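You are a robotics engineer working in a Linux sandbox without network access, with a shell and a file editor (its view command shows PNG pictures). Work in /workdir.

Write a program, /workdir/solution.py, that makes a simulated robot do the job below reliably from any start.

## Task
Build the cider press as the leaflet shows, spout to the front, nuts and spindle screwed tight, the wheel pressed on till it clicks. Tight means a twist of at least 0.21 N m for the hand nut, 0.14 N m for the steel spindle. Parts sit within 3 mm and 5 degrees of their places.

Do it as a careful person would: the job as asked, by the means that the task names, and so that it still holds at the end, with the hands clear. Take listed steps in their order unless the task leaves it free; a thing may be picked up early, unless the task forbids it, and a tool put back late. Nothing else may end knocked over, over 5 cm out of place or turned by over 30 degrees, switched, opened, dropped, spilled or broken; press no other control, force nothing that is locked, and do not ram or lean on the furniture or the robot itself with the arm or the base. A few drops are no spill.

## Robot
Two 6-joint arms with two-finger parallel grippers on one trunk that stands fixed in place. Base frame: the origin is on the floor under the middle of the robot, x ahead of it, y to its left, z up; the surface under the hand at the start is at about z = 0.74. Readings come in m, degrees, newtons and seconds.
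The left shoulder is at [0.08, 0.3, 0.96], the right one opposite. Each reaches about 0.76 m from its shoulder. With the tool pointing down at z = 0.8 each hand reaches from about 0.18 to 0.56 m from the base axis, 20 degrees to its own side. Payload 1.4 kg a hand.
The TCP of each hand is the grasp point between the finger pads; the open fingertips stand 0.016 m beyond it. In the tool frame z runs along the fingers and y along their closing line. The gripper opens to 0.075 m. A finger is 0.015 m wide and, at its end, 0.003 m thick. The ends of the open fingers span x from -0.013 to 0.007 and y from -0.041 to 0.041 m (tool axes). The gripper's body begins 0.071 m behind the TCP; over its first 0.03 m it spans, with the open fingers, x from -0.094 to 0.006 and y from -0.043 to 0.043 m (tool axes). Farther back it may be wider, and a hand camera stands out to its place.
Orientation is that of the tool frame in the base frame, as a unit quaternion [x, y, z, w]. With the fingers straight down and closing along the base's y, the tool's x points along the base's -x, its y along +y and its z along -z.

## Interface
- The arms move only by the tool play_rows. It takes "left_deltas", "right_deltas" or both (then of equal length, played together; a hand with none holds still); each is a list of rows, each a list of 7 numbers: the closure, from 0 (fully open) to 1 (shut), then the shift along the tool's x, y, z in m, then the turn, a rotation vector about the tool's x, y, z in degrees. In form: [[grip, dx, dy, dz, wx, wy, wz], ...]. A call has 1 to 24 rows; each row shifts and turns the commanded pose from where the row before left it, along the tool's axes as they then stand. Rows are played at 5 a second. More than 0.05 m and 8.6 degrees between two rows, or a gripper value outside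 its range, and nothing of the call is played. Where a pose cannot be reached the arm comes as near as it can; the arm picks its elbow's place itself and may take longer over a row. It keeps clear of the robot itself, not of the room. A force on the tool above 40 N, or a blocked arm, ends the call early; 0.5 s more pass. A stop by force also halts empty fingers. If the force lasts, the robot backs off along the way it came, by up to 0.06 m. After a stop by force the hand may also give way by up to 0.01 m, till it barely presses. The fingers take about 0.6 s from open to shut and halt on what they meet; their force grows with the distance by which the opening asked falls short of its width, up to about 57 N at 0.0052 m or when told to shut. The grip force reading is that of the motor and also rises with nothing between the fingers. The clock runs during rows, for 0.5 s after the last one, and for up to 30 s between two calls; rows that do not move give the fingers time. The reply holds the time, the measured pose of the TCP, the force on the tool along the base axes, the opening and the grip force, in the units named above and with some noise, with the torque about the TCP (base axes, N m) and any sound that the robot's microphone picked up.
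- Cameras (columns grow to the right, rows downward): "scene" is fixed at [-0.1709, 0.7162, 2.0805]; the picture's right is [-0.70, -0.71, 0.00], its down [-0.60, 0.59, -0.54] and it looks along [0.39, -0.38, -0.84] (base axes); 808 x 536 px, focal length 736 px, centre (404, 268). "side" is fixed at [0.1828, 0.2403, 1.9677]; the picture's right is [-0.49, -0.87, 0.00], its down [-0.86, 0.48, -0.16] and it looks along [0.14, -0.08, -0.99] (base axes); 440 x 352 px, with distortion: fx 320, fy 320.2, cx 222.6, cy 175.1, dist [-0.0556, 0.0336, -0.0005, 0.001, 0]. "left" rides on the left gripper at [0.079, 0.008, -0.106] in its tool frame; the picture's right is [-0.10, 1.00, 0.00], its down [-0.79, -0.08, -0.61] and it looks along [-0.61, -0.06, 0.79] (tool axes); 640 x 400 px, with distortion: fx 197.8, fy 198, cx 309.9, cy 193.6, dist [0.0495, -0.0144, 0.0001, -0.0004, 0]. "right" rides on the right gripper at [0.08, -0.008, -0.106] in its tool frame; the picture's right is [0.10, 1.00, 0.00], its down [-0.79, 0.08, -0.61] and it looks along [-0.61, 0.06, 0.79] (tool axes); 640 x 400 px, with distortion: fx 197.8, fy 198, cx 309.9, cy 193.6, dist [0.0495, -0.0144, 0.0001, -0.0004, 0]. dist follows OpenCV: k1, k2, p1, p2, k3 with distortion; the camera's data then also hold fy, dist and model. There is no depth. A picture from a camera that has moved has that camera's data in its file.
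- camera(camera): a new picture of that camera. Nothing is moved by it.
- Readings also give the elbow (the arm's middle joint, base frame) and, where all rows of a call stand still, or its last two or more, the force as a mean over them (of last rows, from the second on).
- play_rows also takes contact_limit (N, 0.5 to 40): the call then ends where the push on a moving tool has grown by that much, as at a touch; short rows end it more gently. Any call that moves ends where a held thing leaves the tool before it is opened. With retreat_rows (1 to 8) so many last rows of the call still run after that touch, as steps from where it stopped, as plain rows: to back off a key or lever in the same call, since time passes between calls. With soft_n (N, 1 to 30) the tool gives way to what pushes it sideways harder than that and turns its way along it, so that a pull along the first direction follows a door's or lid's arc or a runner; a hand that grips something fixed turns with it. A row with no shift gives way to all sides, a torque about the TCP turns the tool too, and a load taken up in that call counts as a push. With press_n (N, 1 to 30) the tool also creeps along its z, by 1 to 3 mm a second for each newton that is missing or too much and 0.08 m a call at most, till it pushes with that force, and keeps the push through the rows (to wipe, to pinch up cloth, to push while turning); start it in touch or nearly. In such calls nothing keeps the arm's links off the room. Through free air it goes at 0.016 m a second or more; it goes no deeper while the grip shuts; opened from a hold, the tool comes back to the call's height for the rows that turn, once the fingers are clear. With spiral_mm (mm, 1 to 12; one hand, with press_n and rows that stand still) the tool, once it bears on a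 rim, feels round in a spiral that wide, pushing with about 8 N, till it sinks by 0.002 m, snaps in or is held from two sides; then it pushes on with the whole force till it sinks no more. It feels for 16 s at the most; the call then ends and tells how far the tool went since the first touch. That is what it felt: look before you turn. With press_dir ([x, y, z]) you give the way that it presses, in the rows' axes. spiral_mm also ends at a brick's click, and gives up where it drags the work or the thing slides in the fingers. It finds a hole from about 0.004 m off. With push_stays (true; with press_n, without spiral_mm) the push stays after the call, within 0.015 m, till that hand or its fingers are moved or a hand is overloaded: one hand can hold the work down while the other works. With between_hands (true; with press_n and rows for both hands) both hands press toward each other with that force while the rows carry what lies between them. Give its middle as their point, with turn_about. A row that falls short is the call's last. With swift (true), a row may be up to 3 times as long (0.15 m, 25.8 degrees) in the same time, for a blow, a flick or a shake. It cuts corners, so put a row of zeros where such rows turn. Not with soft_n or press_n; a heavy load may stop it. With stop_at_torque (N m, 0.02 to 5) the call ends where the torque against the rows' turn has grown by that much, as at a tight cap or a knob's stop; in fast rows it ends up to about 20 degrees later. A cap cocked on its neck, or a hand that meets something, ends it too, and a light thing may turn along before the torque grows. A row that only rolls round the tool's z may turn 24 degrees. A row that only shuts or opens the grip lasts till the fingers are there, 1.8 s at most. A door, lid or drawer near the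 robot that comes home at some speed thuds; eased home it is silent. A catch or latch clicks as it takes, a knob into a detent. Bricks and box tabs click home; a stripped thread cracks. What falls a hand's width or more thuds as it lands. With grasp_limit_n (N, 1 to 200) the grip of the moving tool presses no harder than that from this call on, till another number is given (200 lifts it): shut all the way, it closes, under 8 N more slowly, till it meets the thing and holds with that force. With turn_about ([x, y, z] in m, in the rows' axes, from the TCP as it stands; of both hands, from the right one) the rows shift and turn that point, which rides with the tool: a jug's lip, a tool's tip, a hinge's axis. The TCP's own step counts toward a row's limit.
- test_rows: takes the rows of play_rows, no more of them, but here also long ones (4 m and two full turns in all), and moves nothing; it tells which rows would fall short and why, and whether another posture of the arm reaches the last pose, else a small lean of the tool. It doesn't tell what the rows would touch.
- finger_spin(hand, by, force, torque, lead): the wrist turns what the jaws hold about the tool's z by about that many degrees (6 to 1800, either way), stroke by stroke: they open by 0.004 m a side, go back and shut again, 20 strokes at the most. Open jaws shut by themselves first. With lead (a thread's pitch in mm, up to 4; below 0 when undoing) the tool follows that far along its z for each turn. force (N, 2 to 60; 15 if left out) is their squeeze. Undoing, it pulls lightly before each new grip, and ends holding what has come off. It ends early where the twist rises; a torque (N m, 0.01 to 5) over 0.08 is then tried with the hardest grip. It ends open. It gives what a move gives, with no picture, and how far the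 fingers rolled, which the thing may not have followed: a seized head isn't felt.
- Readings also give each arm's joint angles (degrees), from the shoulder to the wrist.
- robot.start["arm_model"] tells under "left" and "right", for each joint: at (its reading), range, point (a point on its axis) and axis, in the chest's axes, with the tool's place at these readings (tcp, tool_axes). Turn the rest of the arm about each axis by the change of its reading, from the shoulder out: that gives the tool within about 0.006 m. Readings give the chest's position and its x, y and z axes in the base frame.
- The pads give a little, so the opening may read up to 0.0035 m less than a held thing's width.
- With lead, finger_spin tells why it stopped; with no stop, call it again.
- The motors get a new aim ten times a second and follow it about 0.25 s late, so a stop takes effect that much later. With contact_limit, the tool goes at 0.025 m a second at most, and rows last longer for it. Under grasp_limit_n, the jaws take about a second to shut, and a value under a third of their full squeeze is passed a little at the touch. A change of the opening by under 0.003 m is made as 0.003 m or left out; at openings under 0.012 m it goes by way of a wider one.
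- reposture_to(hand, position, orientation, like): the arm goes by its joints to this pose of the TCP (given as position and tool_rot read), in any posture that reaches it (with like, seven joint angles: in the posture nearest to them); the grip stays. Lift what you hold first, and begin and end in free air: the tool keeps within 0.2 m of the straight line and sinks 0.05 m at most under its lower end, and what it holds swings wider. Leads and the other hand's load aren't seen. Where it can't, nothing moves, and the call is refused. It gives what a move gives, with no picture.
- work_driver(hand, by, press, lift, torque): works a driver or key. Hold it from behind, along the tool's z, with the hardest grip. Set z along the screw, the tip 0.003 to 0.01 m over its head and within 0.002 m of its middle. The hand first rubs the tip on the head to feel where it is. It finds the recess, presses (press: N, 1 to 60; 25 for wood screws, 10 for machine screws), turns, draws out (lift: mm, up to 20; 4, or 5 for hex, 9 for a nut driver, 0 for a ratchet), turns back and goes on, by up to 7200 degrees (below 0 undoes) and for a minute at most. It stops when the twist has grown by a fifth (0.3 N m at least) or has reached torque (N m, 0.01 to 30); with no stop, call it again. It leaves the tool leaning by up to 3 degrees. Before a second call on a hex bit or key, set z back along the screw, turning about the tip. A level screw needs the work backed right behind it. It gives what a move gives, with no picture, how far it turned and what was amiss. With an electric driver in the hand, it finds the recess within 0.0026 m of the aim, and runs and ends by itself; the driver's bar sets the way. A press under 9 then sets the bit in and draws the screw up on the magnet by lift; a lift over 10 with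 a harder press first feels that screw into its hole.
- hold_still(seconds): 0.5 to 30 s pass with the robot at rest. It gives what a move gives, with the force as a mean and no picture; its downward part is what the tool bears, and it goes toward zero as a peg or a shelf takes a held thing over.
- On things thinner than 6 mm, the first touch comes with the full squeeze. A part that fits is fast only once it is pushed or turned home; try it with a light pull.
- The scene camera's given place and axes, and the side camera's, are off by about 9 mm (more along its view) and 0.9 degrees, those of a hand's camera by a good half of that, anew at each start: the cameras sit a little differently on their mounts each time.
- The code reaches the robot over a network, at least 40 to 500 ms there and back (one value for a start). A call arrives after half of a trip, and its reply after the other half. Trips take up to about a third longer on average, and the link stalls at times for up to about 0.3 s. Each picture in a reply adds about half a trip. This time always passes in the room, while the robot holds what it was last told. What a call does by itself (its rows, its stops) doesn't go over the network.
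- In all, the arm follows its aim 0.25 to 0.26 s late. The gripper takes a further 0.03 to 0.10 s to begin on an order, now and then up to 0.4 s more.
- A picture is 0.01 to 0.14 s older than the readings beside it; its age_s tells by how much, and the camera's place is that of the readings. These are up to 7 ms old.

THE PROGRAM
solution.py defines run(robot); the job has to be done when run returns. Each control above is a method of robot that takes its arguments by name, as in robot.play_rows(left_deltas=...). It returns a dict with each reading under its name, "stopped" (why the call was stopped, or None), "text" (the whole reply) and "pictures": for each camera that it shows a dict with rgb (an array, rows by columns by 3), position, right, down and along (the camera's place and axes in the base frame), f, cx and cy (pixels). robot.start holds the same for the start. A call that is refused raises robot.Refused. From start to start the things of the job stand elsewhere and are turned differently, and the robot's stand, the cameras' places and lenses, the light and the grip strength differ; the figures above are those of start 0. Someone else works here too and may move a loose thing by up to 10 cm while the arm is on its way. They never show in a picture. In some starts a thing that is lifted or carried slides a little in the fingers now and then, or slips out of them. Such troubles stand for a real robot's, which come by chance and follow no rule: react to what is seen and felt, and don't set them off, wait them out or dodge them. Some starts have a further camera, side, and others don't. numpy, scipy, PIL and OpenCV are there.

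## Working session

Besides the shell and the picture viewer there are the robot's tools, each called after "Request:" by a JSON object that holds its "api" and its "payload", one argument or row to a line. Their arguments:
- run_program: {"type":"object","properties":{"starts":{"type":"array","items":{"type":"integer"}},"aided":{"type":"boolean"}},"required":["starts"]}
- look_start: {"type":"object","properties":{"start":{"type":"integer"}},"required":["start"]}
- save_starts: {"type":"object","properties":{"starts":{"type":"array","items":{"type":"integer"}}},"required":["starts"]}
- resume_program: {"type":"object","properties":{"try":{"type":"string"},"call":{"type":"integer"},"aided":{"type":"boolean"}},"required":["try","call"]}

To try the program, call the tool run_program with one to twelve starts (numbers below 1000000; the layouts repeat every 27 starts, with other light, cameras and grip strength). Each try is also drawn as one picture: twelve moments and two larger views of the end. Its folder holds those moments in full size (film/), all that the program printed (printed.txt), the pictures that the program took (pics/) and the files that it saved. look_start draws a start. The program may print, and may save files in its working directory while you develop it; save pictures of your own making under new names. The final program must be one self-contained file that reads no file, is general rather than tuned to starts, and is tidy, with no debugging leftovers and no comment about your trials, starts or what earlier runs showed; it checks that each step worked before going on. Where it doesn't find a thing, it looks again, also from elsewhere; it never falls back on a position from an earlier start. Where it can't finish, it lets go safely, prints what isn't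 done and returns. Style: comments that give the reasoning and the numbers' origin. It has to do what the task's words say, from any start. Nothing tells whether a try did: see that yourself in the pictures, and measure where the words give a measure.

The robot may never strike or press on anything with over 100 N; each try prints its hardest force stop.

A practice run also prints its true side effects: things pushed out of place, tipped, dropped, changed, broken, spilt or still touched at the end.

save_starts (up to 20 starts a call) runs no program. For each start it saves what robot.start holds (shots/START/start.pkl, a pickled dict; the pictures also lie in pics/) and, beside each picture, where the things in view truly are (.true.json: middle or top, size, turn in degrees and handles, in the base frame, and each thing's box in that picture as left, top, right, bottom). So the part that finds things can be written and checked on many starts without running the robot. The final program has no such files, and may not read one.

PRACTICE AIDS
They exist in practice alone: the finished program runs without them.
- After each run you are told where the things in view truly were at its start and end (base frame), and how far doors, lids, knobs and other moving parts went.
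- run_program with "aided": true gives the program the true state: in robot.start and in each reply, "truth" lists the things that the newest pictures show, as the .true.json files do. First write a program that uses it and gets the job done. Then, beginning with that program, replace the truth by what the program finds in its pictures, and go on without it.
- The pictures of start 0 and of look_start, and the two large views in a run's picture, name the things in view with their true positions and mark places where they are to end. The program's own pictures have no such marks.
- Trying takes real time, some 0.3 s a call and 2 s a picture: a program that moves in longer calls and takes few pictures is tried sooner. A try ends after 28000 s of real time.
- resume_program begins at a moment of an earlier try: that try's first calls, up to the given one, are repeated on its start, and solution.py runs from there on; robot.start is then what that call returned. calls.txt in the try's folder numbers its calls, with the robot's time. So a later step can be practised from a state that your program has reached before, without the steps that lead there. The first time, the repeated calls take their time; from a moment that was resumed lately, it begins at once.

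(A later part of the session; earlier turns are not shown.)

```bash
cd /workdir/dev/src; cat 85_handling.py 87_fetching.py
```

```text
# --------------------------------------------------------------------------------------
# Taking parts and setting them into their seats.
# --------------------------------------------------------------------------------------

# The narrowest lead-ins take about a millimetre.
AIM = 0.0008


class Seat:
    """A part's place on another thing, in mm.

    The two first meet when the part is `entry` over that place.  From `free` over it the part is guided
    well enough to slide home by its weight.  There it can shift by `play` and lean by `sway` degrees.
    A part that `spins` fits in any turn.
    """

    def __init__(self, kind, on, pose, entry, free=0, play=0.4, sway=0.3, spins=False, thread=None):
        self.kind, self.on, self.relative = kind, on, moved(pose, pose[:3, 3] * (MM - 1))
        self.entry, self.free, self.play, self.sway = entry * MM, free * MM, play * MM, sway
        self.spins, self.thread = spins, thread
        self.turns = turn_z(np.arange(ROUND) * 360 / ROUND) if spins else kind.alike
        self.rise = self.entry - self.free + ABOVE
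        # The part that is meant for it, and the turn in which that goes in.
        self.thing, self.turn = None, np.eye(4)
        self.done, self.failures = False, 0

    def pose(self, height=0.0):
        return moved(self.on.pose @ self.relative @ self.turn, height * UP)

    def site(self, arm, scene):
        firm = np.array([not grip.in_passing for grip in holds_of(self.kind)[0]])
        return Site(arm, self.kind, self.pose(self.free), self.rise, scene, firm, self.turns)

    def misfit(self, thing):
        """The step from the seat to the thing, in the turn in which it is nearest."""
        steps = to_step(inverse(self.pose() @ self.turns) @ thing.place())
        return steps[size(steps[:, 3:]).argmin()]

    def has(self, thing):
        """Whether a thing has passed the seat's mouth."""
        off = self.misfit(thing)
        return off[2] < (self.free + min(self.entry, 0.016)) / 2 and size(off[:2]) < 0.004 + self.play \
            and size(off[3:5]) < 12

    def fits(self, thing):
        """Whether a thing is home, as far as a picture tells: to about 2 mm and 2.5 degrees."""
        off = self.misfit(thing)
        return self.has(thing) and off[2] < 0.0022 and size(off[3:5]) < 2.5 + 1.5 * self.sway


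class Handler(Bench):
    def look_at_held(self, thing, slide=1.0):
        """See how a thing sits between the fingers.  It may have slid, so the search widens till it is found."""
        self.world.loosen(thing, slide * GRIPPED)
        shot = self.look(thing.holder)
        for wider in (3, 6):
            if thing.points > 20 and thing.match < thing.least + 0.15:
                self.world.loosen(thing, wider * GRIPPED)
                self.world.absorb(shot, thing)
        if thing.holder.is_empty():
            raise Trouble(f"the {thing.kind.name} has slipped out of the fingers")

    def reach_for(self, thing, arm, grip, hold):
        """Bring the open fingers round a thing, looking on the way.  `hold` is the tool's pose in its frame."""

        def tool(back):
            return thing.place() @ hold @ shift(z=-back)

        if thing.holder is None:
            self.park(self.world.other(arm))
        self.go(arm, arm.joints_to(tool(STANDOFF)), grip.opening)
        if thing.holder is None and not thing.seated:
            self.world.loosen(thing, NUDGED)
        for back in (STANDOFF, 0.02, 0):
            if back < STANDOFF:
                arm.follow(arm.line(tool(back)), 0.5)
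                arm.settle(tool(back), 0.0012)
            self.look(arm)
            if not thing.confirmed() and (back == STANDOFF or thing.points > 30):
                raise missing(thing)
        arm.settle(tool(0), AIM)
        arm.grip = grip

    def shut_on(self, thing, arm, force=200):
        arm.set_fingers(0, grasp_limit_n=force)
        if arm.is_empty() or not -0.0045 < arm.width - arm.grip.width < 0.0035:
            thing.lost = thing.holder is None
            raise Trouble(f"the fingers closed to {arm.width / MM:.0f} mm on the {thing.kind.name}")

    def take(self, thing, site, hold):
        """Grip a thing in the given way, lift it, and see how it sits between the fingers."""
        arm, giver, kind = site.arm, thing.holder, thing.kind
        if giver is arm:
            return
        grips, holds = holds_of(kind)
        grip, turn = grips[hold], kind.alike[site.turn[hold]]
        self.reach_for(thing, arm, grip, turn @ holds[hold])
        self.shut_on(thing, arm)
        # The pads bring the gripped faces square to the closing line and to its middle.
        faces = inverse(arm.tool()) @ thing.place() @ turn @ grip.pose
        square = from_step(np.r_[0, 0, 0, np.degrees(np.cross(faces[:3, 1], [0, np.sign(faces[1, 1]), 0]))])
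        faces = moved(square @ moved(faces, -faces[:3, 3]), faces[:3, 3] * [1, 0, 1])
        self.world.put(thing, faces @ inverse(turn @ grip.pose), GRIPPED, holder=arm)
        thing.seated = False
        if giver is None:
            arm.follow(arm.line(moved(arm.tool(), site.rise * UP)), 0.3, free=False)
        else:
            self.back_off(giver)
        # A stave's foot is hard to tell from the rack behind it.
        if kind is not STAVE:
            self.look_at_held(thing, 0)

    def back_off(self, arm):
        arm.set_fingers(arm.grip.opening)
        arm.follow(arm.line(arm.tool() @ shift(z=-STANDOFF)), 0.5)

    def carry_to(self, thing, seat):
        """Carry a held thing to above its seat, in the best of the turns in which it fits there."""
        arm, kind = thing.holder, thing.kind
        tools = seat.pose(seat.free) @ seat.turns @ inverse(thing.pose)
        self.park(self.world.other(arm))
        costs = effort(arm, kind, tools, np.repeat(arm.grip, len(tools)), seat.pose(seat.free), seat.rise,
                       self.obstacles(arm), 0.1)
        if not np.isfinite(costs.min()):
            raise Trouble(f"the {kind.name} cannot be brought to its place as it is held")
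        seat.turn = seat.turn @ seat.turns[costs.argmin()]
        self.go(arm, arm.joints_to(moved(tools[costs.argmin()], seat.rise * UP)))

    def hover(self, thing, entry):
        """Bring a held thing to where the shoulder alone will lower it to this pose, till a picture shows it there."""
        arm = thing.holder
        for attempt in range(6):
            self.look_at_held(thing, attempt == 0)
            foot = thing.pose[:3, 3]
            tool = arm.raised(entry() @ inverse(thing.pose), foot, 0.0055)
            if not arm.settle(tool, AIM * (1 + 0.15 * attempt), foot, 0.0022):
                return

    def enter(self, thing, seat):
        """One try to lower a held thing into its seat."""
        arm = thing.holder

        def way(side, aside, lean, height):
            return seat.pose(height) @ shift(side * aside) @ turn_y(side * lean)

        # The ends of a slot have no lead-in.  So a stave goes in by one corner and then slides to that end:
        # the far one, where the wrist's give takes it anyway, unless leaning that way overstretches the arm.
        side = np.sign((thing.place()[:3, 3] - arm.links()[3][:3, 3]) @ seat.pose()[:3, 0]) * (thing.kind is STAVE)
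        side = min((side, -side), key=lambda choice: (choice != side) * 0.6 + strain(
            arm.joints_to(way(choice, -0.002, 2.5, seat.entry + 0.005) @ inverse(thing.pose))))
        self.hover(thing, lambda: way(side, -0.002, 2.5, seat.entry - 0.001))
        self.report("hover", thing, seat)
        if not np.isfinite(strain(arm.joints_to(seat.pose(seat.free) @ inverse(thing.pose)))):
            raise Trouble(f"the {thing.kind.name} cannot be brought to its place as it is held")
        dip = seat.pose(seat.entry - 0.001)[2, 3] - thing.place()[2, 3]
        stops = [arm.raised(arm.tool(), thing.pose[:3, 3], dip)]
        stops += [way(side, 0.0007, 2, seat.entry - 0.004) @ inverse(thing.pose)] * abs(int(side))
        stops += [seat.pose(seat.free) @ inverse(thing.pose)]
        for start, stop in zip([arm.tool()] + stops, stops):
            # A joint that is turned back at once overshoots, so the way goes on from where the thing has got to.
            if arm.tool()[2, 3] > stop[2, 3] - 0.002:
                arm.follow(arm.line(stop, start), 0.08 + 2 * size((stop - start)[:3, 3]), free=False)
            self.report("down", thing, seat)

    def is_in(self, thing, seat):
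        """Look whether a held thing has passed the mouth of its seat.  Touching the pan may have shifted that."""
        if seat.on.kind in (PAN, RING):
            pan, *riders = [each for kind in (PAN, RING, STAVE) for each in self.world.all_of(kind) if each.seated]
            self.world.loosen(pan, CREEP, riders)
        self.look_at_held(thing, 0.5)
        self.report("look", thing, seat)
        return seat.has(thing)

    def coax(self, thing):
        """Rub a thing that has caught round in a widening spiral with a light push, so that it finds its way in."""
        arm, turns = thing.holder, np.linspace(0, 1, 21)[1:]
        radii = 0.0022 * np.minimum(np.minimum(2.5 * turns, 1), 8 * (1 - turns))
        tools = moved(arm.tool(), turn_z(900 * turns)[:, :3, 0] * radii[:, None] - 0.003 * turns[:, None] * UP)
        arm.follow(arm.joints_to(tools), 0.05, free=False, press=1.5)
        arm.push([0.7, 0])

    def insert(self, thing, seat):
        """Get a held thing into its seat.  Where it catches, coax it; failing that, lift it and aim anew."""
        arm = thing.holder
        for _ in range(6):
            self.enter(thing, seat)
            if self.is_in(thing, seat):
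                return
            self.coax(thing)
            if self.is_in(thing, seat):
                return
            rise = max(seat.entry + 0.007 - seat.misfit(thing)[2], 0.004)
            arm.follow(arm.line(moved(arm.tool(), rise * UP)), 0.15, free=False)
            arm.pin()
        raise Trouble(f"the {thing.kind.name} did not go into its seat")

    def off_axis(self, pose):
        return (pose - self.base.pose)[:3, 3] * [1, 1, 0]

    def centre(self, thing, seat):
        """Bring a held thing onto the axis of the press, within the play of its seat, just short of resting there."""
        arm = thing.holder
        for attempt in range(5):
            off = seat.misfit(thing)
            if size(self.off_axis(thing.place())) < 0.0007 + 0.00015 * attempt and off[2] < seat.free + 0.002:
                return
            home = thing.place() @ inverse(from_step(off))
            goal = moved(home, seat.free * UP - self.off_axis(home))
            arm.settle(goal @ inverse(thing.pose), 0.0005, thing.pose[:3, 3], 0.0015, 2, free=False)
            self.is_in(thing, seat)

    def press_home(self, thing):
        """Push ever harder till a click is heard.  Push fits take up to 25 N, and the joints' friction about 5."""
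        arm = thing.holder
        joints, force = arm.joints, 0
        while not any(sound in arm.sounds for sound in ("snap", "click")) and force < 36:
            force += 4
            arm.push([force - 2, force, force], joints=joints)
            self.report("press %d" % force, thing, None)
        arm.push([*np.linspace(force, 0, 6), 0], joints=joints)
        if not any(sound in arm.sounds for sound in ("snap", "click")):
            raise Trouble(f"the {thing.kind.name} did not click")

    def let_go(self, thing, seat):
        """Open the hand, draw it back, and see that the thing sits as it should."""
        arm = thing.holder
        # Like turns cannot be told apart, so the part's frame may as well be that of its seat.
        seat.turn = seat.turn @ turn_z(yaw_of(inverse(seat.pose()) @ thing.place())) if seat.spins else np.eye(4)
        self.world.put(thing, seat.pose(), ASKEW, on=seat.on)
        self.back_off(arm)
        for _ in itertools.chain([self.look(arm)], itertools.islice(self.views_of(thing.middle(), 0.25, []), 3)):
            self.report("left", thing, seat, arm)
            if thing.confirmed() and seat.fits(thing):
                play, twist = seat.play + 0.0002, 90 if seat.spins else 1.5
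                self.world.tie(thing, seat.on, seat.misfit(thing), (play, play, 0.0005, seat.sway, seat.sway, twist))
                thing.seated = True
                return
            self.world.loosen(thing, ASKEW)
        raise Trouble(f"the {thing.kind.name} sits askew") if thing.confirmed() else missing(thing)
# --------------------------------------------------------------------------------------
# Getting a part into a hand with a hold that suits its seat: at once, after setting it down
# elsewhere, from the other hand, or after drawing it within reach.
# --------------------------------------------------------------------------------------

# What a second grip counts for, on top of the costs of its postures.
DETOUR = 3.0


class Fetcher(Handler):
    def has_room(self, thing, pose, gap):
        """Whether a thing can lie at this pose: on the table, and this far from all else."""
        points = apply(pose, thing.kind.shape.cloud)
        return ((points[:, :2] @ self.table[:, :2].T + self.table[:, 2]).max() < 0.01
                and gaps_to(points, self.world.scene([thing]), gap).min() > gap)

    def free_spots(self, thing, takes, gives):
        """Some poses on the table with room for a thing."""
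        spots = self.rng.uniform((0.25, -0.6, TABLE_Z), (0.6, 0.75, TABLE_Z), (1500, 3))
        # Both arms that are to work there should find it at a handy distance, about 0.36 m.
        far = sum(np.min([np.abs(size((spots - shoulder(site.arm.hand)[:3, 3])[:, :2]) - 0.36) for site in sites], 0) ** 2
                  for sites in (takes, gives))
        poses = moved(turn_z(self.rng.uniform(0, 360, len(spots))) @ thing.kind.rests[0], spots)
        order = np.argsort(far + self.rng.uniform(0, 0.01, len(spots)))
        return itertools.islice((pose for pose in poses[order] if self.has_room(thing, pose, 0.02)), 30)

    def by_table(self, thing, takes, gives):
        """The best way to set a thing down for another hold: its cost, and what does it."""
        kind, scene, ways = thing.kind, self.world.scene([thing]), [(np.inf, None, None)]
        for pose in self.free_spots(thing, takes, gives):
            leaves = [Site(take.arm, kind, pose, kind.rise, scene, np.isfinite(take.cost)) for take in takes]
            if any(np.isfinite(leave.cost.min()) for leave in leaves):
                onward = min((Site(give.arm, kind, pose, kind.rise, scene, np.isfinite(give.cost)).cost + give.cost).min()
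                             for give in gives)
                ways += [((take.cost + leave.cost).min() + onward, take, leave) for take, leave in zip(takes, leaves)]
        cost, take, leave = min(ways, key=lambda way: way[0])

        def do():
            self.take(thing, take, (take.cost + leave.cost).argmin())
            self.set_down(thing, leave.pose)

        return cost + DETOUR, do

    def set_down(self, thing, pose):
        arm, seat = thing.holder, Seat(thing.kind, self.base, np.eye(4), entry=12)
        seat.relative = inverse(self.base.pose) @ pose
        self.carry_to(thing, seat)
        self.look_at_held(thing)
        arm.follow(arm.line(seat.pose(-0.002) @ inverse(thing.pose)), 0.12, free=False)
        off = (thing.place() - seat.pose())[:3, 3]
        if off[2] > 0.006:
            raise Trouble(f"the {thing.kind.name} did not come down to the table")
        self.world.put(thing, moved(seat.pose(), off * [1, 1, 0]), SET_DOWN if lean_of(pose) < 5 else ROLLING)
        self.back_off(arm)
        self.look(arm)

    def offers(self, thing, take, give):
        """Promising ways to hold a thing out to the other hand: a rough cost, the hold, and the posture."""
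        (grips, holds), giver, count = holds_of(thing.kind), take.arm, 60
        seconds = self.rng.permutation(np.argsort(give.cost)[:min(np.isfinite(give.cost).sum(), 150)])[:60]
        wanted = (thing.kind.alike[self.rng.integers(thing.kind.turns, size=(2, len(seconds)))] @ holds[seconds]).reshape(-1, 4, 4)
        body, scene = (-0.02, 0, -0.08, 1), self.world.scene([thing])
        for grip, _ in itertools.product(thing.kind.grips, range(5)):
            first = np.where(grips == grip, take.cost + self.rng.uniform(0, 3, len(holds)), np.inf).argmin()
            if grips[first] is grip and np.isfinite(take.cost[first]):
                tools = leaning(self.rng.uniform((0.3, -0.1, 0.98), (0.44, 0.1, 1.12), (count, 3)),
                                -SIDE[giver.hand] * self.rng.uniform(10, 100, count), self.rng.uniform(30, 110, count),
                                self.rng.uniform(-110, 110, count))
                joints, carried = giver.joints_to(tools), (thing.kind.shape, inverse(holds[first]))
                # The hands' bodies need room, and the part's weight should not swing it between the pads.
                crowded = 12 * np.exp(-(size(wanted @ body - holds[first] @ body) / 0.1) ** 2)
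                others = strain(joints_for(give.arm.hand, (tools @ carried[1])[:, None] @ wanted))
                lever = np.cross(apply(carried[1], thing.kind.shape.middle), tools[:, 2, :3])[:, 1]
                own = take.cost[first] + strain(joints) + 150 * thing.kind.mass * np.abs(lever)
                rough = own + (others + crowded + np.tile(give.cost[seconds], 2)).min(1)
                k = rough.argmin()
                if np.isfinite(rough[k]) and clearance(giver, joints[[k]], grip.width, scene, 0.02, carried)[0] > 1:
                    yield rough[k], own[k], take, first, joints[k], give

    def by_hand(self, thing, takes, gives):
        """The best way to pass a thing from one hand to the other: its cost, and what does it."""
        kind, (grips, holds), best = thing.kind, holds_of(thing.kind), (np.inf,)
        offers = [offer for take in takes for give in gives if take.arm is not give.arm
                  for offer in self.offers(thing, take, give)]
        for _, own, take, first, joints, give in sorted(offers, key=lambda offer: offer[0])[:40]:
            pose = take.arm.tool(joints) @ inverse(holds[first])
            if own + give.cost.min() < best[0]:
                cost = own + self.meeting(thing, pose, take.arm, joints, grips[first], give)[0]
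                best = min(best, (cost, take, first, pose, give), key=lambda way: way[0])

        def do():
            _, take, first, pose, give = best
            giver = take.arm
            self.take(thing, take, first)
            turn = kind.alike[size(to_step(thing.pose @ kind.alike @ holds[first])[:, 3:]).argmin()]
            self.park(give.arm)
            self.go(giver, giver.joints_to(pose @ inverse(thing.pose @ turn)))
            self.look_at_held(thing)
            cost, retake, second = self.meeting(thing, thing.place(), giver, giver.joints, giver.grip, give)
            if not np.isfinite(cost):
                raise Trouble(f"the other hand cannot get at the {kind.name}")
            self.take(thing, retake, second)

        return best[0] + DETOUR, do

    def meeting(self, thing, pose, giver, joints, grip, give):
        """Cost, site and hold for taking a thing out of a hand, which has to open and draw back afterwards."""
        scene = self.world.scene([thing]) + giver.outline(joints, grip.width) + giver.outline(joints, grip.opening)[:1] \
            + giver.outline(giver.joints_to(giver.tool(joints) @ shift(z=-STANDOFF)), grip.opening)
        retake = Site(give.arm, thing.kind, pose, 0, scene, np.isfinite(give.cost))
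        costs = retake.cost + give.cost
        return costs.min(), retake, costs.argmin()

    def draw_near(self, thing):
        """Draw a ring that is out of reach toward a shoulder, with the shut fingers laid over its near wall."""
        arm = min(self.arms, key=lambda arm: size(thing.middle() - shoulder(arm.hand)[:3, 3]))
        scene, heading, count = self.world.scene([thing]), heading_to(arm.hand, thing.middle()), 600
        pulls = [-length * turn_z(heading + aside)[:3, 0] for length in (0.11, 0.08, 0.05) for aside in (0, -15, 15, -30, 30)]
        pull = next((pull for pull in pulls if all(self.has_room(thing, moved(thing.pose, part * pull), 0.008)
                                                  for part in (0.5, 0.75, 1))), None)
        if pull is None or thing.kind not in (RING, HOOP):
            raise Trouble(f"the {thing.kind.name} is out of reach")
        top = TABLE_Z + 2 * thing.kind.shape.half[2]
        # The fingertips go 12 mm past the wall's inner edge, so that they sink a little behind it.
        tip = np.r_[(thing.middle() + 0.04 * unit(pull))[:2], top - 0.002]
        tilts = self.rng.uniform(40, 68, count)
        tools = leaning(tip, heading + self.rng.uniform(-15, 15, count), tilts, self.rng.uniform(-110, 110, count)) \
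            @ shift(z=-FINGER[0, 0] * MM)
        costs = 0.1 * tilts
        for by in (-0.004 * UP, 0.025 * UP, pull - 0.004 * UP):
            joints = arm.joints_to(moved(tools, by))
            costs = costs + strain(joints) + np.where(clearance(arm, joints, 0, scene) > 0.8, 0, np.inf)
        if not np.isfinite(costs.min()):
            raise Trouble(f"the {thing.kind.name} is out of reach")
        hook = inverse(thing.pose) @ tools[costs.argmin()]
        self.report("hook tilt %.0f cost %.1f" % (tilts[costs.argmin()], costs.min()), None, None, arm)
        self.park(self.world.other(arm))
        self.go(arm, arm.joints_to(moved(thing.pose @ hook, 0.025 * UP)), 0)
        self.look(arm)
        arm.follow(arm.line(thing.pose @ hook), 0.15, free=False)
        start, tool = thing.pose, arm.tool()
        arm.push(np.linspace(1, 3, 4))
        arm.follow(arm.line(moved(tool, pull), tool), 0.2, free=False, press=3)
        drawn = (arm.tool() - tool)[:3, 3] * [1, 1, 0]
        arm.follow(arm.line(moved(arm.tool(), 0.04 * UP)), 0.3, free=False)
        self.world.put(thing, moved(start, drawn), (0.012, 0.012, 0.0001, 0.05, 0.05, 12))
        self.look(arm)

    def put_aside(self, thing):
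        """Set a held thing down anywhere on the table."""
        take = InHand(thing)
        scene = self.world.scene([thing])
        for pose in self.free_spots(thing, [take], [take]):
            if np.isfinite(Site(take.arm, thing.kind, pose, thing.kind.rise, scene, np.isfinite(take.cost)).cost.min()):
                return self.set_down(thing, pose)

    def site_of(self, thing, seat, arm, chosen=None):
        """Where an arm takes a thing.  One that is in its seat already is only just lifted."""
        if thing.holder is arm:
            return InHand(thing)
        rise = 0.002 if seat.has(thing) else thing.kind.rise
        return Site(arm, thing.kind, thing.pose, rise, self.world.scene([thing]), chosen)

    def fetch(self, things, seat):
        """Take one of these like things with a hold that suits the seat.  Returns it."""
        kind = things[0].kind
        for _ in range(5):
            arms = [things[0].holder] if things[0].holder else self.arms
            gives = [seat.site(arm, self.world.scene(things[:len(things) == 1])) for arm in self.arms]
            gives, ways = [give for give in gives if np.isfinite(give.cost.min())], [(np.inf, np.inf, None, None)]
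            if not gives:
                raise Trouble(f"the place of the {kind.name} is out of reach")
            for thing, give in itertools.product(things, [give for give in gives if give.arm in arms]):
                take = self.site_of(thing, seat, give.arm, np.isfinite(give.cost))
                # After a mishap another hold may do better; one that has just failed is the last choice.
                costs = take.cost + give.cost + self.rng.uniform(0, min(seat.failures, 3), len(take.cost))
                costs += 3 * AWKWARD * (thing.holder is not None and seat.failures % 2 == 0)
                # Of like things, those that the other arm can reach are kept for it.
                spare = 5 * size(thing.middle() - shoulder(self.world.other(give.arm).hand)[:3, 3])
                ways.append((costs.min() - spare, costs.min(), thing, functools.partial(self.take, thing, take, costs.argmin())))
            _, cost, thing, do = min(ways, key=lambda way: way[0])
            self.report("direct %s %.1f" % (kind.name, cost), None, None, self.arms[0])
            if cost > AWKWARD and not (seat.has(things[0]) and np.isfinite(cost)):
                sites = {thing: [self.site_of(thing, seat, arm) for arm in arms] for thing in things}
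                handy = min(things, key=lambda thing: min(site.cost.min() for site in sites[thing]))
                takes = [site for site in sites[handy] if np.isfinite(site.cost.min())]
                detours = (self.by_hand, self.by_table) if kind in (STAVE, BEAM) else (self.by_table, self.by_hand)
                for detour in detours if takes else ():
                    other = detour(handy, takes, gives)
                    self.report("%s %.1f" % (detour.__name__, other[0]), None, None, self.arms[0])
                    if other[0] < cost:
                        (cost, do), thing = other, handy
                    if np.isfinite(cost):
                        break
                if np.isinf(cost):
                    thing, do = handy, functools.partial(self.put_aside if handy.holder else self.draw_near, handy)
            seat.thing, things = thing, [thing]
            do()
            if thing.holder is not None:
                return thing
        raise Trouble(f"no hold was found for the {kind.name}")
```

```bash
cd /workdir/dev/src; cat 88_screwing.py 90_building.py; cat ../full.py ../ed.py ../build.py
```

```text
# --------------------------------------------------------------------------------------
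# Screwing.  An upright tool does not reach the threads, so the leaning hand swings round them.
# --------------------------------------------------------------------------------------

# A grip of 25 N slips at about 0.5 N m, so a stroke that runs into the seat does no harm.
RUNNING_GRIP = 25
# How far a part on its thread may be off what a stroke should have made of it.
STROKE = (0.0001, 0.0001, 0.0004, 0.1, 0.1, 3)


class Thread:
    """Pitch, and height on the base at which the part comes to bear, in mm; the twist that is asked for in N m."""

    def __init__(self, pitch, home, tight):
        self.pitch, self.home = pitch * MM, home * MM
        # The joints' friction alone reads as up to 0.1 N m, and the twist should hold with half to spare.
        self.reading = 1.5 * tight + 0.12


class Screwer(Fetcher):
    def best_stroke(self, thing, travel, whim):
        """The arm, hold and length for strokes that can go on till the part has sunk by `travel`."""
        kind, (grips, holds), strokes = thing.kind, holds_of(thing.kind), []
        for arm in self.arms:
            site = Site(arm, kind, moved(thing.pose, -travel * UP), travel, self.world.scene([thing]), grips == grips[0])
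            costs = site.costs + self.rng.uniform(0, whim, site.costs.shape)
            # A stroke ends on a like turn of the part, so that the next grip meets two flats again.
            for count in range(1, 1 + kind.turns * 135 // 360):
                costs = np.maximum(site.costs, np.roll(costs, 1, 0))
                turn, hold = np.unravel_index(costs.argmin(), costs.shape)
                length = count * 360 / kind.turns
                strokes.append((costs.min() + 200 / length, arm, kind.alike[turn] @ holds[hold], length))
        cost, arm, hold, length = min(strokes, key=lambda stroke: stroke[0])
        if not np.isfinite(cost):
            raise Trouble(f"no hand can turn the {kind.name}")
        return arm, hold, length

    def screw(self, thing, thread, whim):
        """Turn a part down its thread, and on till it is tight."""

        def to_go():
            return (inverse(self.base.pose) @ thing.pose)[2, 3] - thread.home

        def arc(start, end):
            yaws = np.linspace(start, end, 2 + int(abs(end - start) / 7))[1:]
            return arm.joints_to(thing.pose @ turn_z(-yaws) @ shift(z=-thread.pitch * yaws / 360 * (end > start)) @ hold)

        arm, hold, length = self.best_stroke(thing, max(to_go(), 0.001), whim)
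        self.reach_for(thing, arm, thing.kind.grips[0], hold)
        lead, first = thread.pitch * length / 360, thing.pose
        self.report("strokes %s %d tilt %d" % (arm.hand, length, lean_of(hold @ turn_x(180))), thing, None, arm)
        for stroke in range(int(max(to_go(), 0) / lead + 900 / length)):
            # A picture tells the height to about 0.5 mm.  Near the seat the twist is felt every few degrees.
            near, turned, twist = to_go() < lead + 0.0006, 0, 0
            # The part lags the hand a little.  Every stroke ends at the same place, so that this does not add up.
            end = length + yaw_of(inverse(first) @ thing.pose)
            self.shut_on(thing, arm, 200 if near else RUNNING_GRIP)
            while turned < end and twist < thread.reading:
                further = min(turned + (end if not near else 10 if twist < 0.1 else 5), end)
                arm.follow(arc(turned, further), free=False, press=1.5 * (stroke < 3))
                turned, twist = further, arm.reply[arm.hand + "_torque"][2]
                self.report("turn %d %.1f %.2f %.1f" % (stroke, turned, twist, to_go() / MM), thing, None, arm)
            if twist >= thread.reading:
                arm.push([0, 0])
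                thing.pose = thing.pose @ turn_z(-turned) @ shift(z=-thread.pitch * turned / 360)
                self.back_off(arm)
                self.world.loosen(thing, STROKE)
                self.look(arm)
                if to_go() > 0.002:
                    raise Trouble(f"the {thing.kind.name} sticks {to_go() / MM:.0f} mm above its seat")
                return
            arm.set_fingers(arm.grip.opening)
            thing.pose = thing.pose @ turn_z(length - end) @ shift(z=-lead)
            arm.follow(arc(length, 0))
            arm.pin()
            self.world.loosen(thing, STROKE)
            self.look(arm)
            arm.settle(thing.pose @ hold, 0.0015, tries=2)
        raise Trouble(f"the {thing.kind.name} did not get tight")
# --------------------------------------------------------------------------------------
# The job, step by step as on the leaflet.
# --------------------------------------------------------------------------------------

# A part with this much play or more is set onto the axis of the press by sight.
ROOMY = 0.0009
# How many mishaps one part may have before the job is given up.
PATIENCE = 10


class Builder(Screwer):
    def plan(self):
        """The seats in the leaflet's order.  Heights follow from the parts' sizes, the lead-ins from their edges."""
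        base = self.base
        pan, ring, hoop, beam, spindle = (self.world.all_of(kind)[0] for kind in (PAN, RING, HOOP, BEAM, SPINDLE))
        # The hoop takes the top 12 mm of the staves.
        hoop_z = SLOT_FLOOR + STAVE_TOP - 12
        return [Seat(PAN, base, shift(z=PLATE_TOP), entry=9, free=2, play=2),
                Seat(RING, pan, shift(z=PAN_FLOOR), entry=8, free=2.5, play=0.9),
                *(Seat(STAVE, ring, turn_z(45 * k) @ shift(60.4, 0, SLOT_FLOOR) @ turn_z(90), entry=16, free=8, sway=2)
                  for k in range(8)),
                Seat(HOOP, ring, shift(z=hoop_z), entry=12, free=3, play=3),
                Seat(RAM, hoop, shift(z=BOSS_TOP - PAN_FLOOR - hoop_z), entry=101, free=3, play=3),
                Seat(BEAM, base, shift(z=SHOULDER_Z) @ turn_z(90), entry=ROD_TOP - SHOULDER_Z, free=3),
                # A nut slides 10.5 mm down its rod before it bites, the spindle 25.5 mm down its hole.
                *(Seat(NUT, base, shift(0, y, ROD_TOP - 10.5), entry=10.5, spins=True,
                       thread=Thread(1.25, SHOULDER_Z + BEAM_TOP, 0.21)) for y in (-ROD_Y, ROD_Y)),
                Seat(SPINDLE, beam, shift(z=BEAM_TOP - 25.5), entry=25.5, free=5, spins=True,
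                     thread=Thread(1.75, PLATE_TOP + BOSS_TOP + RAM_TOP + 1, 0.14)),
                Seat(WHEEL, spindle, shift(z=66.7), entry=11.6, free=3, spins=True)]

    def order_staves(self):
        """Sort the staves' seats so that none bars the way to a later one, and give each the stave that suits it.

        The order is found from its end: last comes the seat that is easiest with all the others filled.
        """
        seats, staves = [seat for seat in self.seats if seat.kind is STAVE], self.world.all_of(STAVE)
        first, table = self.seats.index(seats[0]), []
        takes = np.array([[self.site_of(stave, seats[0], arm).cost for arm in self.arms] for stave in staves])

        def costs(seat):
            scene = self.world.scene() + [(STAVE.shape, other.pose()) for other in seats if other is not seat]
            gives = np.array([seat.site(arm, scene).cost for arm in self.arms])
            return np.minimum((takes + gives).min((1, 2)), min(gives.min(), 100) + 3 * DETOUR)

        while seats:
            row, last = min(((costs(seat), seat) for seat in seats), key=lambda pair: pair[0].mean())
            seats.remove(last)
            self.seats[first + len(seats)] = last
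            table.insert(0, row)
        for k, chosen in zip(*linear_sum_assignment(np.square(table))):
            self.seats[first + k].thing = staves[chosen]
            self.report("%d:%.1f" % (round(yaw_of(self.seats[first + k].relative) / 45 - 2) % 8, table[k][chosen]), None, None, self.arms[0])

    def true_up(self, thing):
        """Take a seated part again and centre it, if it has come to rest near the 3 mm that are allowed."""
        seat = next(seat for seat in self.seats if seat.thing is thing)
        for _ in range(2):
            if size(self.off_axis(thing.pose)) > 0.0018:
                self.fetch([thing], seat)
                self.centre(thing, seat)
                self.let_go(thing, seat)

    def fit(self, seat):
        """Bring a part into its seat, from whatever state an earlier mishap has left it in."""
        if seat.thing is None or not seat.thing.seated:
            loose = [seat.thing] if seat.thing else [each for each in self.world.all_of(seat.kind) if not each.seated]
            thing = self.fetch(loose, seat)
            if not seat.has(thing):
                thing.holder.sounds = ""
                self.carry_to(thing, seat)
                self.insert(thing, seat)
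            if seat.play >= ROOMY:
                self.centre(thing, seat)
            if seat.kind is WHEEL:
                self.press_home(thing)
            self.let_go(thing, seat)
        if seat.thread:
            self.screw(seat.thing, seat.thread, seat.failures)
        if seat.kind is RAM:
            self.true_up(seat.on)
        if seat.play >= ROOMY:
            self.true_up(seat.thing)
        if seat.kind is RING:
            self.order_staves()
        seat.done = True

    def recover(self):
        """Find out what the hands still hold, and get them clear."""
        for arm in self.arms:
            thing = arm.held
            arm.note(arm.robot.hold_still(seconds=1))
            if thing is not None and arm.is_empty():
                below = moved(thing.kind.rests[0], thing.middle() * [1, 1, 0] + TABLE_Z * UP)
                self.world.put(thing, below, ROLLING)
                thing.lost = True
            if not self.is_parked(arm):
                self.get_clear(arm)

    def build(self):
        troubled = False
        while seat := next((seat for seat in self.seats if not seat.done), None):
            try:
                if troubled:
                    self.recover()
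                for thing in self.world.things:
                    moved_away = thing.misses > 1 and not thing.seated and thing.kind.grips and thing.kind is not STAVE
                    if thing.holder is None and (thing.lost or moved_away):
                        self.find(thing)
                self.fit(seat)
                troubled = False
            except Trouble as trouble:
                print(f"While fitting the {seat.kind.name}: {trouble}.")
                troubled, seat.failures = True, seat.failures + 1
                if seat.failures > PATIENCE:
                    raise

    def leave(self):
        """Put down what is still held, and take the hands away."""
        for arm in self.arms:
            with contextlib.suppress(Trouble):
                if arm.held is not None:
                    self.put_aside(arm.held)
            with contextlib.suppress(Trouble):
                self.park(arm)


def run(robot):
    builder = Builder(robot)
    builder.seats = []
    try:
        builder.survey()
        builder.seats = builder.plan()
        builder.build()
        print("The cider press is built.")
    except (Trouble, robot.Refused) as trouble:
        left = [seat.kind.name for seat in builder.seats if not seat.done]
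        print(f"Given up: {trouble}.  Not done: {', '.join(left) or 'all of it'}.")
    builder.leave()
"""Dev harness round the whole job: snapshots after every seat, truth beside the estimates."""
from devrun import *
NAMES={'pan':'juice pan','ring':'slotted ring','stave':'oak stave','hoop':'top hoop','ram':'wooden ram','beam':'cross beam','nut':'hand nut','spindle':'steel spindle'}
def near_truth(b,thing):
    rb=b.arms[0].robot;T=[t for t in (rb.last or {}).get('truth',[]) if t['name']==NAMES.get(thing.kind.name)]
    if not T: return None
    t=min(T,key=lambda t:size(np.array(t['centre'])-thing.middle()));return np.round(np.array(t['centre'])*1e3).astype(int).tolist(),t.get('yaw')
_fit=Builder.fit
def fit(b,seat):
    rb=b.arms[0].robot;k=b.seats.index(seat);print('-- fit',k,seat.kind.name,'call',rb.n,'t',rb.t,flush=True)
    _fit(b,seat)
    print('++ done',k,seat.kind.name,'fails',seat.failures,'at',mm(to_step(inverse(b.base.pose)@seat.thing.pose)),'truth',near_truth(b,seat.thing));snap(b,'s%02d'%k)
Builder.fit=fit
_recover=Builder.recover
def recover(b):
    snap(b,'t%04d'%b.arms[0].robot.n);_recover(b)
Builder.recover=recover
_take=Handler.take
def take(b,thing,site,hold):
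    grips,holds=holds_of(thing.kind);print('    take',thing.kind.name,site.arm.hand,'grip',hold//240,'tilt %.0f'%lean_of(thing.place()@holds[hold]@turn_x(180)),'at',thing.middle().round(3),near_truth(b,thing));_take(b,thing,site,hold)
Handler.take=take
def go_on(b,rb,f=None):
    t=time.time()
    try:
        if f: f(b)
        if not hasattr(b,'seats'):
            b.survey();b.seats=b.plan()
            print('survey',' '.join('%s%s'%(x.kind.name,'?'*bool(x.lost))+str((x.middle()[:2]*1e3).round().astype(int)) for x in b.world.things if x.kind is not STAVE));snap(b,'survey')
        b.build();print('BUILT')
    except Exception: traceback.print_exc(file=sys.stdout)
    try: b.leave()
    except Exception: traceback.print_exc(file=sys.stdout)
    print('RESULT done',sum(s.done for s in getattr(b,'seats',[])),'failures',[(k,s.kind.name,s.failures) for k,s in enumerate(getattr(b,'seats',[])) if s.failures],'time %.0f wait %.0f robot %.0f calls %d'%(time.time()-t,rb.wait,rb.t,rb.n))
def logged(do):
    """all prints go to log.txt; only troubles and the result are printed"""
    import resource
    with open('log.txt','w',buffering=1) as f,contextlib.redirect_stdout(f): do()
    L=open('log.txt').read().splitlines();out=[]
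    for l in L:
        if l.startswith(('While','!!','RESULT','BUILT','Given')) or 'Error' in l:
            l=l.replace('While fitting the ','').replace('stopped None','').replace('play_rows ','')[:110]
            if not out or out[-1]!=l: out.append(l)
    print(' | '.join(out[:5]+['...']+out[-3:] if len(out)>9 else out),'rss',resource.getrusage(0).ru_maxrss//1024)
def whole(robot):
    rb=Proxy(robot);logged(lambda:go_on(Builder(rb),rb))
def resume(robot,run,name,f=None):
    rb=Proxy(robot);b=restore(rb,run,name);b.world.rng=b.rng;logged(lambda:go_on(b,rb,f))
def sub(f,a,b,n=1):
    s=open('/workdir/dev/src/'+f).read();assert s.count(a)>=1,(f,a);assert n==0 or s.count(a)==1,('many',f,a);open('/workdir/dev/src/'+f,'w').write(s.replace(a,b))
def between(f,a,z,b):
    """replace from a up to (not including) z"""
    s=open('/workdir/dev/src/'+f).read();i=s.index(a);j=len(s) if z is None else s.index(z,i+1);open('/workdir/dev/src/'+f,'w').write(s[:i]+b+s[j:])
import glob,sys
def text(): return ''.join(open(f).read().rstrip('\n')+'\n\n' for f in sorted(glob.glob('/workdir/dev/src/*.py'))).rstrip('\n')+'\n'
open('/workdir/dev/sol.py','w').write(text())
```

```bash
cd /workdir/dev; cat t15.py; echo ------; cat t30.py; echo -----; cat devrun.py; echo ----; cat t20.py
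```

```text
from ideal import *
import sol
class Sim(Builder):
    """moves are taken for granted"""
    def look(s,arm): pass
    def look_at_held(s,*a): pass
    def park(s,arm): arm.joints=PARKED[arm.hand]*1.
    def insert(s,th,seat): a=th.holder;a.joints=a.joints_to(seat.pose(seat.free)@inverse(th.pose));LOG.append('tilt%.0f'%lean_of(a.tool()@turn_x(180)))
    def centre(s,*a): pass
    def press_home(s,th):
        a=th.holder;c=a.aim(a.joints,0,36);LOG.append('wound%s'%c.round().astype(int))
    def screw(s,th,thread,whim):
        arm,hold,length=s.best_stroke(th,(inverse(s.base.pose)@th.pose)[2,3]-thread.home,0);LOG.append('screw%s%d/%.0f'%(arm.hand[0],length,lean_of(hold@turn_x(180))));s.reach_for(th,arm,th.kind.grips[0],hold)
        th.pose=moved(th.pose,(TABLE_Z+thread.home-th.pose[2,3])*UP);s.back_off(arm)
    def shut_on(s,th,arm,force=200): arm.opening=0;arm.width=arm.grip.width
    def report(s,tag,*a):
        if tag!='left': LOG.append(tag.replace('direct ','d').replace(' ',':'))
def follow(a,stops,pace=1,free=True,opening=None,**k):
    a.joints=np.array(stops[-1])
    if opening is not None and a.held is None: a.opening=a.width=opening
    if pace<.5 and opening is not None and pace not in(.7,): LOG.append('slow')
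def fingers(a,o,**k): a.opening=o;a.width=o
Arm.follow=follow;Arm.settle=lambda *a,**k:False;Arm.set_fingers=fingers;Arm.push=Arm.pin=lambda *a,**k:None;Thing.confirmed=lambda s:True;World.tie=lambda *a:None
_take=Handler.take
def take(s,thing,site,hold): _take(s,thing,site,hold);LOG.append('%s%d'%(site.arm.hand[0].upper(),hold//240))
Handler.take=take
LOG=[]
KEY=dict(pan='p',ring='r',stave='s',hoop='h',ram='a',beam='b',nut='n',spindle='x',wheel='w')
def run_layout(n,do,prep=None):
    b=ideal(n,Sim);w=b.world;b.table=b.table_outline();b.seats=b.plan();print('\n',n,b.base.pose[:2,3],end='')
    if prep: prep(b)
    for k in range(17):
        seat=b.seats[k]
        LOG.clear();t=time.time()
        if KEY[seat.kind.name] in do:
            try: b.fit(seat)
            except Trouble as e: LOG.append('!!'+str(e))
            print('  ',' '.join(LOG),'%.0fs'%(time.time()-t),end=';',flush=True)
        if not seat.done:
            th=seat.thing or [x for x in w.all_of(seat.kind) if not x.seated][0];seat.thing=th;seat.turn=np.eye(4);w.put(th,seat.pose(),SEATED);th.seated=True
            if seat.thread: th.pose=moved(th.pose,(TABLE_Z+seat.thread.home-th.pose[2,3])*UP)
            for a in b.arms: b.park(a)
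if __name__=='__main__':
    for n in map(int,sys.argv[2:]): run_layout(n,sys.argv[1])
    import resource;print('\nrss',resource.getrusage(0).ru_maxrss//1024)
------
from devrun import *
b=pickle.load(open(rundir(sys.argv[1])+'/snap/%s.pkl'%sys.argv[2],'rb'));w=b.world
seat=next(s for s in b.seats if not s.done);print('seat',round(yaw_of(seat.relative)/45-2)%8,'assigned',seat.thing.middle())
gives=[seat.site(a,w.scene()) for a in b.arms]
def desc(c): 
    out=[]
    for g in range(len(c)//240):
        x=c[g*240:g*240+240];ok=np.flatnonzero(np.isfinite(x))
        if len(ok): t=180-np.abs(wrap(ok//2*3));out.append('g%d n%d %.1f t%d-%d'%(g,len(ok),x.min(),t.min(),t.max()))
    return ' '.join(out)
for g in gives: print('give',g.arm.hand,desc(g.cost))
for th in w.all_of(STAVE):
    if not th.seated:
        T=[b.site_of(th,seat,a) for a in b.arms];print(th.middle(),mm(to_step(inverse(w.all_of(RACK)[0].pose)@th.pose)),['%.1f'%(t.cost+g.cost).min() for t,g in zip(T,gives)])
        if th is seat.thing:
            for t in T: print('    ',t.arm.hand,desc(t.cost))
    else: print('seated',mm(to_step(inverse(b.base.pose)@th.pose)))
-----
"""Development harness: counts calls, saves states for offline replay and for resume_program."""
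import sys,time,pickle,copyreg,os,glob,traceback
sys.path.insert(0,'/workdir');sys.path.insert(0,'/workdir/dev')
import numpy as np,cv2
np.set_printoptions(precision=2,suppress=True,linewidth=200)
import sol
from sol import *
KINDS={k.name:k for k in vars(sol).values() if isinstance(k,Kind)}
def kind_named(n): return KINDS[n]
copyreg.pickle(Kind,lambda k:(kind_named,(k.name,)))
_si=Shape.__init__
Shape.__init__=lambda s,solids:_si(s,[(c if c.ndim==3 else c.reshape(2,-1,3),a,b) for c,a,b in solids])
copyreg.pickle(Shape,lambda s:(Shape,(s.solids,)))
class Proxy:
    def __init__(s,robot): s.robot=robot;s.n=0;s.start=robot.start;s.Refused=robot.Refused;s.truth={};s.t=0;s.wait=0;s.last=None
    def __getattr__(s,name):
        if name.startswith('__'): raise AttributeError(name)
        def call(**kw):
            t=time.time();s.n+=1;r=getattr(s.robot,name)(**kw);s.wait+=time.time()-t;s.t=r.get('t',s.t)
            if name=='camera': s.last=r
            if r.get('heard') or r.get('stopped'): print('!! call',s.n,name,'heard',r.get('heard'),'stopped',r.get('stopped'))
            return r
        return call
    def __reduce__(s): return (int,(s.n,))
def save(obj,name):
    with open(name,'wb') as f: pickle.dump(obj,f)
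def strip(arm_list):
    for a in arm_list: a.reply={k:v for k,v in a.reply.items() if k!='pictures'}
VERBOSE=[1]
_absorb=World.absorb
def absorb(self,shot,*a,**k):
    rb=shot.arm.robot
    if isinstance(rb,Proxy):
        if not hasattr(shot,'n'): shot.n=rb.n;shot.truth=(rb.last or {}).get('truth')
        strip(self.arms);os.makedirs('st',exist_ok=True);rgb=shot.picture.rgb;shot.picture.rgb=None
        if not os.path.exists('st/%04d.pkl'%shot.n): save((self,shot),'st/%04d.pkl'%shot.n)
        shot.picture.rgb=rgb
    t=time.process_time();cam=shot.arm.camera(shot.joints);r=_absorb(self,shot,*a,**k)
    if VERBOSE[0]:
        d=to_step(inverse(cam)@shot.picture.pose)
        print('  #%s %s cam %.1fmm %.2f° (%.1fs)'%(getattr(shot,'n','?'),shot.arm.hand[0],size(d[:3])*1e3,size(d[3:]),time.process_time()-t),' '.join('%s%s%d/%d'%(x.kind.name[:3],'*' if x.holder else '',x.match*100,x.points) for x in self.things if x.points>7 and (VERBOSE[0]>1 or x.holder or not x.confirmed() or x.kind is BASE)))
    return r
World.absorb=absorb
_shot=Shot.__init__
def shot_init(self,arm,other):
    _shot(self,arm,other)
    if isinstance(arm.robot,Proxy): self.n=arm.robot.n;self.truth=(arm.robot.last or {}).get('truth')
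Shot.__init__=shot_init
def rundir(run): return sorted(glob.glob(f'/workdir/runs/{run}')or glob.glob(f'/workdir/runs/{run}*'))[-1] if not run.startswith('/') else run
def picfile(run,n):
    run=rundir(run)
    fs=sorted((f for f in glob.glob(f'{run}/pics/*.png') if not os.path.basename(f).startswith('000')),key=lambda f:int(os.path.basename(f).split('_')[0]))
    cs=[int(l.split()[0]) for l in open(f'{run}/calls.txt') if l.split()[-1]=='camera']
    st=[int(os.path.basename(f)[:4]) for f in sorted(glob.glob(f'{run}/st/*.pkl'))]
    if n not in cs or st[-1]!=cs[-1]: cs=st
    return fs[cs.index(n)-len(cs)]
def load(run,n):
    """(world, shot) as they were before picture n was absorbed"""
    run=rundir(run)
    w,s=pickle.load(open(f'{run}/st/%04d.pkl'%n,'rb'))
    w.rng=getattr(w,'rng',np.random.default_rng(0));upgrade(w)
    s.picture.rgb=cv2.imread(picfile(run,n))[...,::-1].astype(np.float32)
    return w,s
def draw(w,shot,scale=2,crop=None,extra=(),gamma=.8):
    pic=shot.picture;scene=w.scene()+list(extra);n=len(scene);scene+=shot.aim()
    im=np.clip((pic.rgb[...,::-1]/np.percentile(pic.rgb,90))**gamma*220,0,255).astype(np.uint8);im=cv2.resize(im,None,fx=scale,fy=scale,interpolation=cv2.INTER_CUBIC)
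    for k in range(n+1):
        e=Edges(pic,scene,k)
        for (u,v),su in zip((e.pixels+.5)*scale-.5,e.sure):
            cv2.circle(im,(int(round(u*8)),int(round(v*8))),5,(0,255,0) if su else (255,255,0),-1,cv2.LINE_AA,3)
    if crop is not None: im=im[int(crop[1]*scale):int(crop[3]*scale),int(crop[0]*scale):int(crop[2]*scale)]
    return im
def show(run,ns,scale=1.5,crop=(60,0,580,260),cols=2,fit=True,out='/workdir/tmp/a.png'):
    from montage import montage
    ims=[]
    for n in ns:
        w,s=load(run,n)
        if fit: w.absorb(s)
        ims.append(draw(w,s,scale,crop))
    cv2.imwrite(out,montage(ims,cols,labels=ns))
import json
def offline_shot(f,arm,other=None):
    d=json.load(open(f[:-4]+'.json'));d['rgb']=cv2.imread(f)[...,::-1]
    s=Shot.__new__(Shot);s.arm=arm;s.picture=Picture(d);s.joints=joints_for(arm.hand,s.picture.pose@inverse(arm.mount));s.width=75;s.other=[] if other is None else other.outline()
    return s
# ---- snapshots for resume_program, and traces
GRIPS={id(g):(k.name,i) for k in KINDS.values() for i,g in enumerate(k.grips)}
def grip_named(k,i): return KINDS[k].grips[min(i,len(KINDS[k].grips)-1)]
copyreg.pickle(Grip,lambda g:(grip_named,GRIPS[id(g)]))
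def snap(b,name):
    rb=b.arms[0].robot;strip(b.arms);os.makedirs('snap',exist_ok=True);save(b,'snap/%s.pkl'%name);print('== snap',name,'call',rb.n,'t',rb.t)
def restore(rb,run,name):
    b=pickle.load(open(rundir(run)+'/snap/%s.pkl'%name,'rb'));rb.n=b.arms[0].robot
    for a in b.arms: a.robot=rb
    upgrade(b.world)
    return b
def upgrade(w):
    for a in w.arms:
        if a.drag.shape[1]==4: a.drag,a.drag_cov=USUAL_DRAG.copy(),DRAG_SPREAD[:,:,None]**2*np.eye(6)
    if len(w.arms[0].errors)==30:
        for a in w.arms:
            a.errors=np.r_[a.errors,np.zeros(6)];w.slots[a]=np.r_[w.slots[a],w.play_slots[a]]
            m=joints_for(a.hand,a.read);a.joints=m-PLAY*np.tanh((a.command-m)/.12)
def mm(step): return '[%s | %s]'%(' '.join('%.1f'%v for v in step[:3]*1e3),' '.join('%.1f'%v for v in step[3:]))
def force(arm):
    r=arm.reply;return np.array(r.get(arm.hand+'_mean force',r[arm.hand+'_force']))
def rel(thing,seat): return to_step(inverse(shift(*seat.pose()[:3,3]))@thing.place()@inverse(moved(seat.pose(),-seat.pose()[:3,3])))
def tell(tag,thing,seat,arm=None):
    arm=arm or thing.holder;print('   ',tag,arm.robot.n,mm(rel(thing,seat)) if seat else '','F',force(arm).round(1),'w%.1f'%(arm.width*1e3),'m%d/%d'%(thing.match*100,thing.points) if thing else '',arm.reply.get('heard',''),arm.reply.get('stopped') or '',flush=True)
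def truth(b,name):
    rb=b.arms[0].robot;return [(np.round(np.array(t['centre'])*1e3).astype(int).tolist(),t.get('yaw')) for t in (rb.last or {}).get('truth',[]) if name in t['name']] or [None]
FOLLOW=[]
_follow=Arm.follow
def follow(self,stops,*a,**k):
    if not isinstance(self.robot,Proxy): return _follow(self,stops,*a,**k)
    j0=self.joints.copy();m0=joints_for(self.hand,self.read);g=np.array(stops[-1]);lead={w:self.aim(g,w)-g+w*k.get('urge',0) for w in (1,-1)};last=g-(np.array(stops[-2]) if len(stops)>1 else j0)
    try: return _follow(self,stops,*a,**k)
    finally:
        FOLLOW.append(dict(n=self.robot.n,hand=self.hand,j0=j0,m0=m0,goal=np.array(stops[-1]),j1=self.joints.copy(),m1=joints_for(self.hand,self.read),lead=lead,a=a,k=k,stops=len(stops),last=last,held=self.held and self.held.kind.name,F=force(self)))
        if len(FOLLOW)%10==0: save(FOLLOW,'follow.pkl')
Arm.follow=follow
Bench.report=lambda b,tag,th,seat,arm=None:tell(tag,th,seat,arm)
----
from devrun import *
F=pickle.load(open(rundir(sys.argv[1])+'/follow.pkl','rb'))
for f in F:
    if int(sys.argv[2])<=f['n']<=int(sys.argv[3]): print(f['n'],f['hand'][0],f['stops'],'goal',f['goal'].round(1),'move',(f['goal']-f['j0']).round(1),'err',(f['j1']-f['goal']).round(1),'F',f['F'].round(1))
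```

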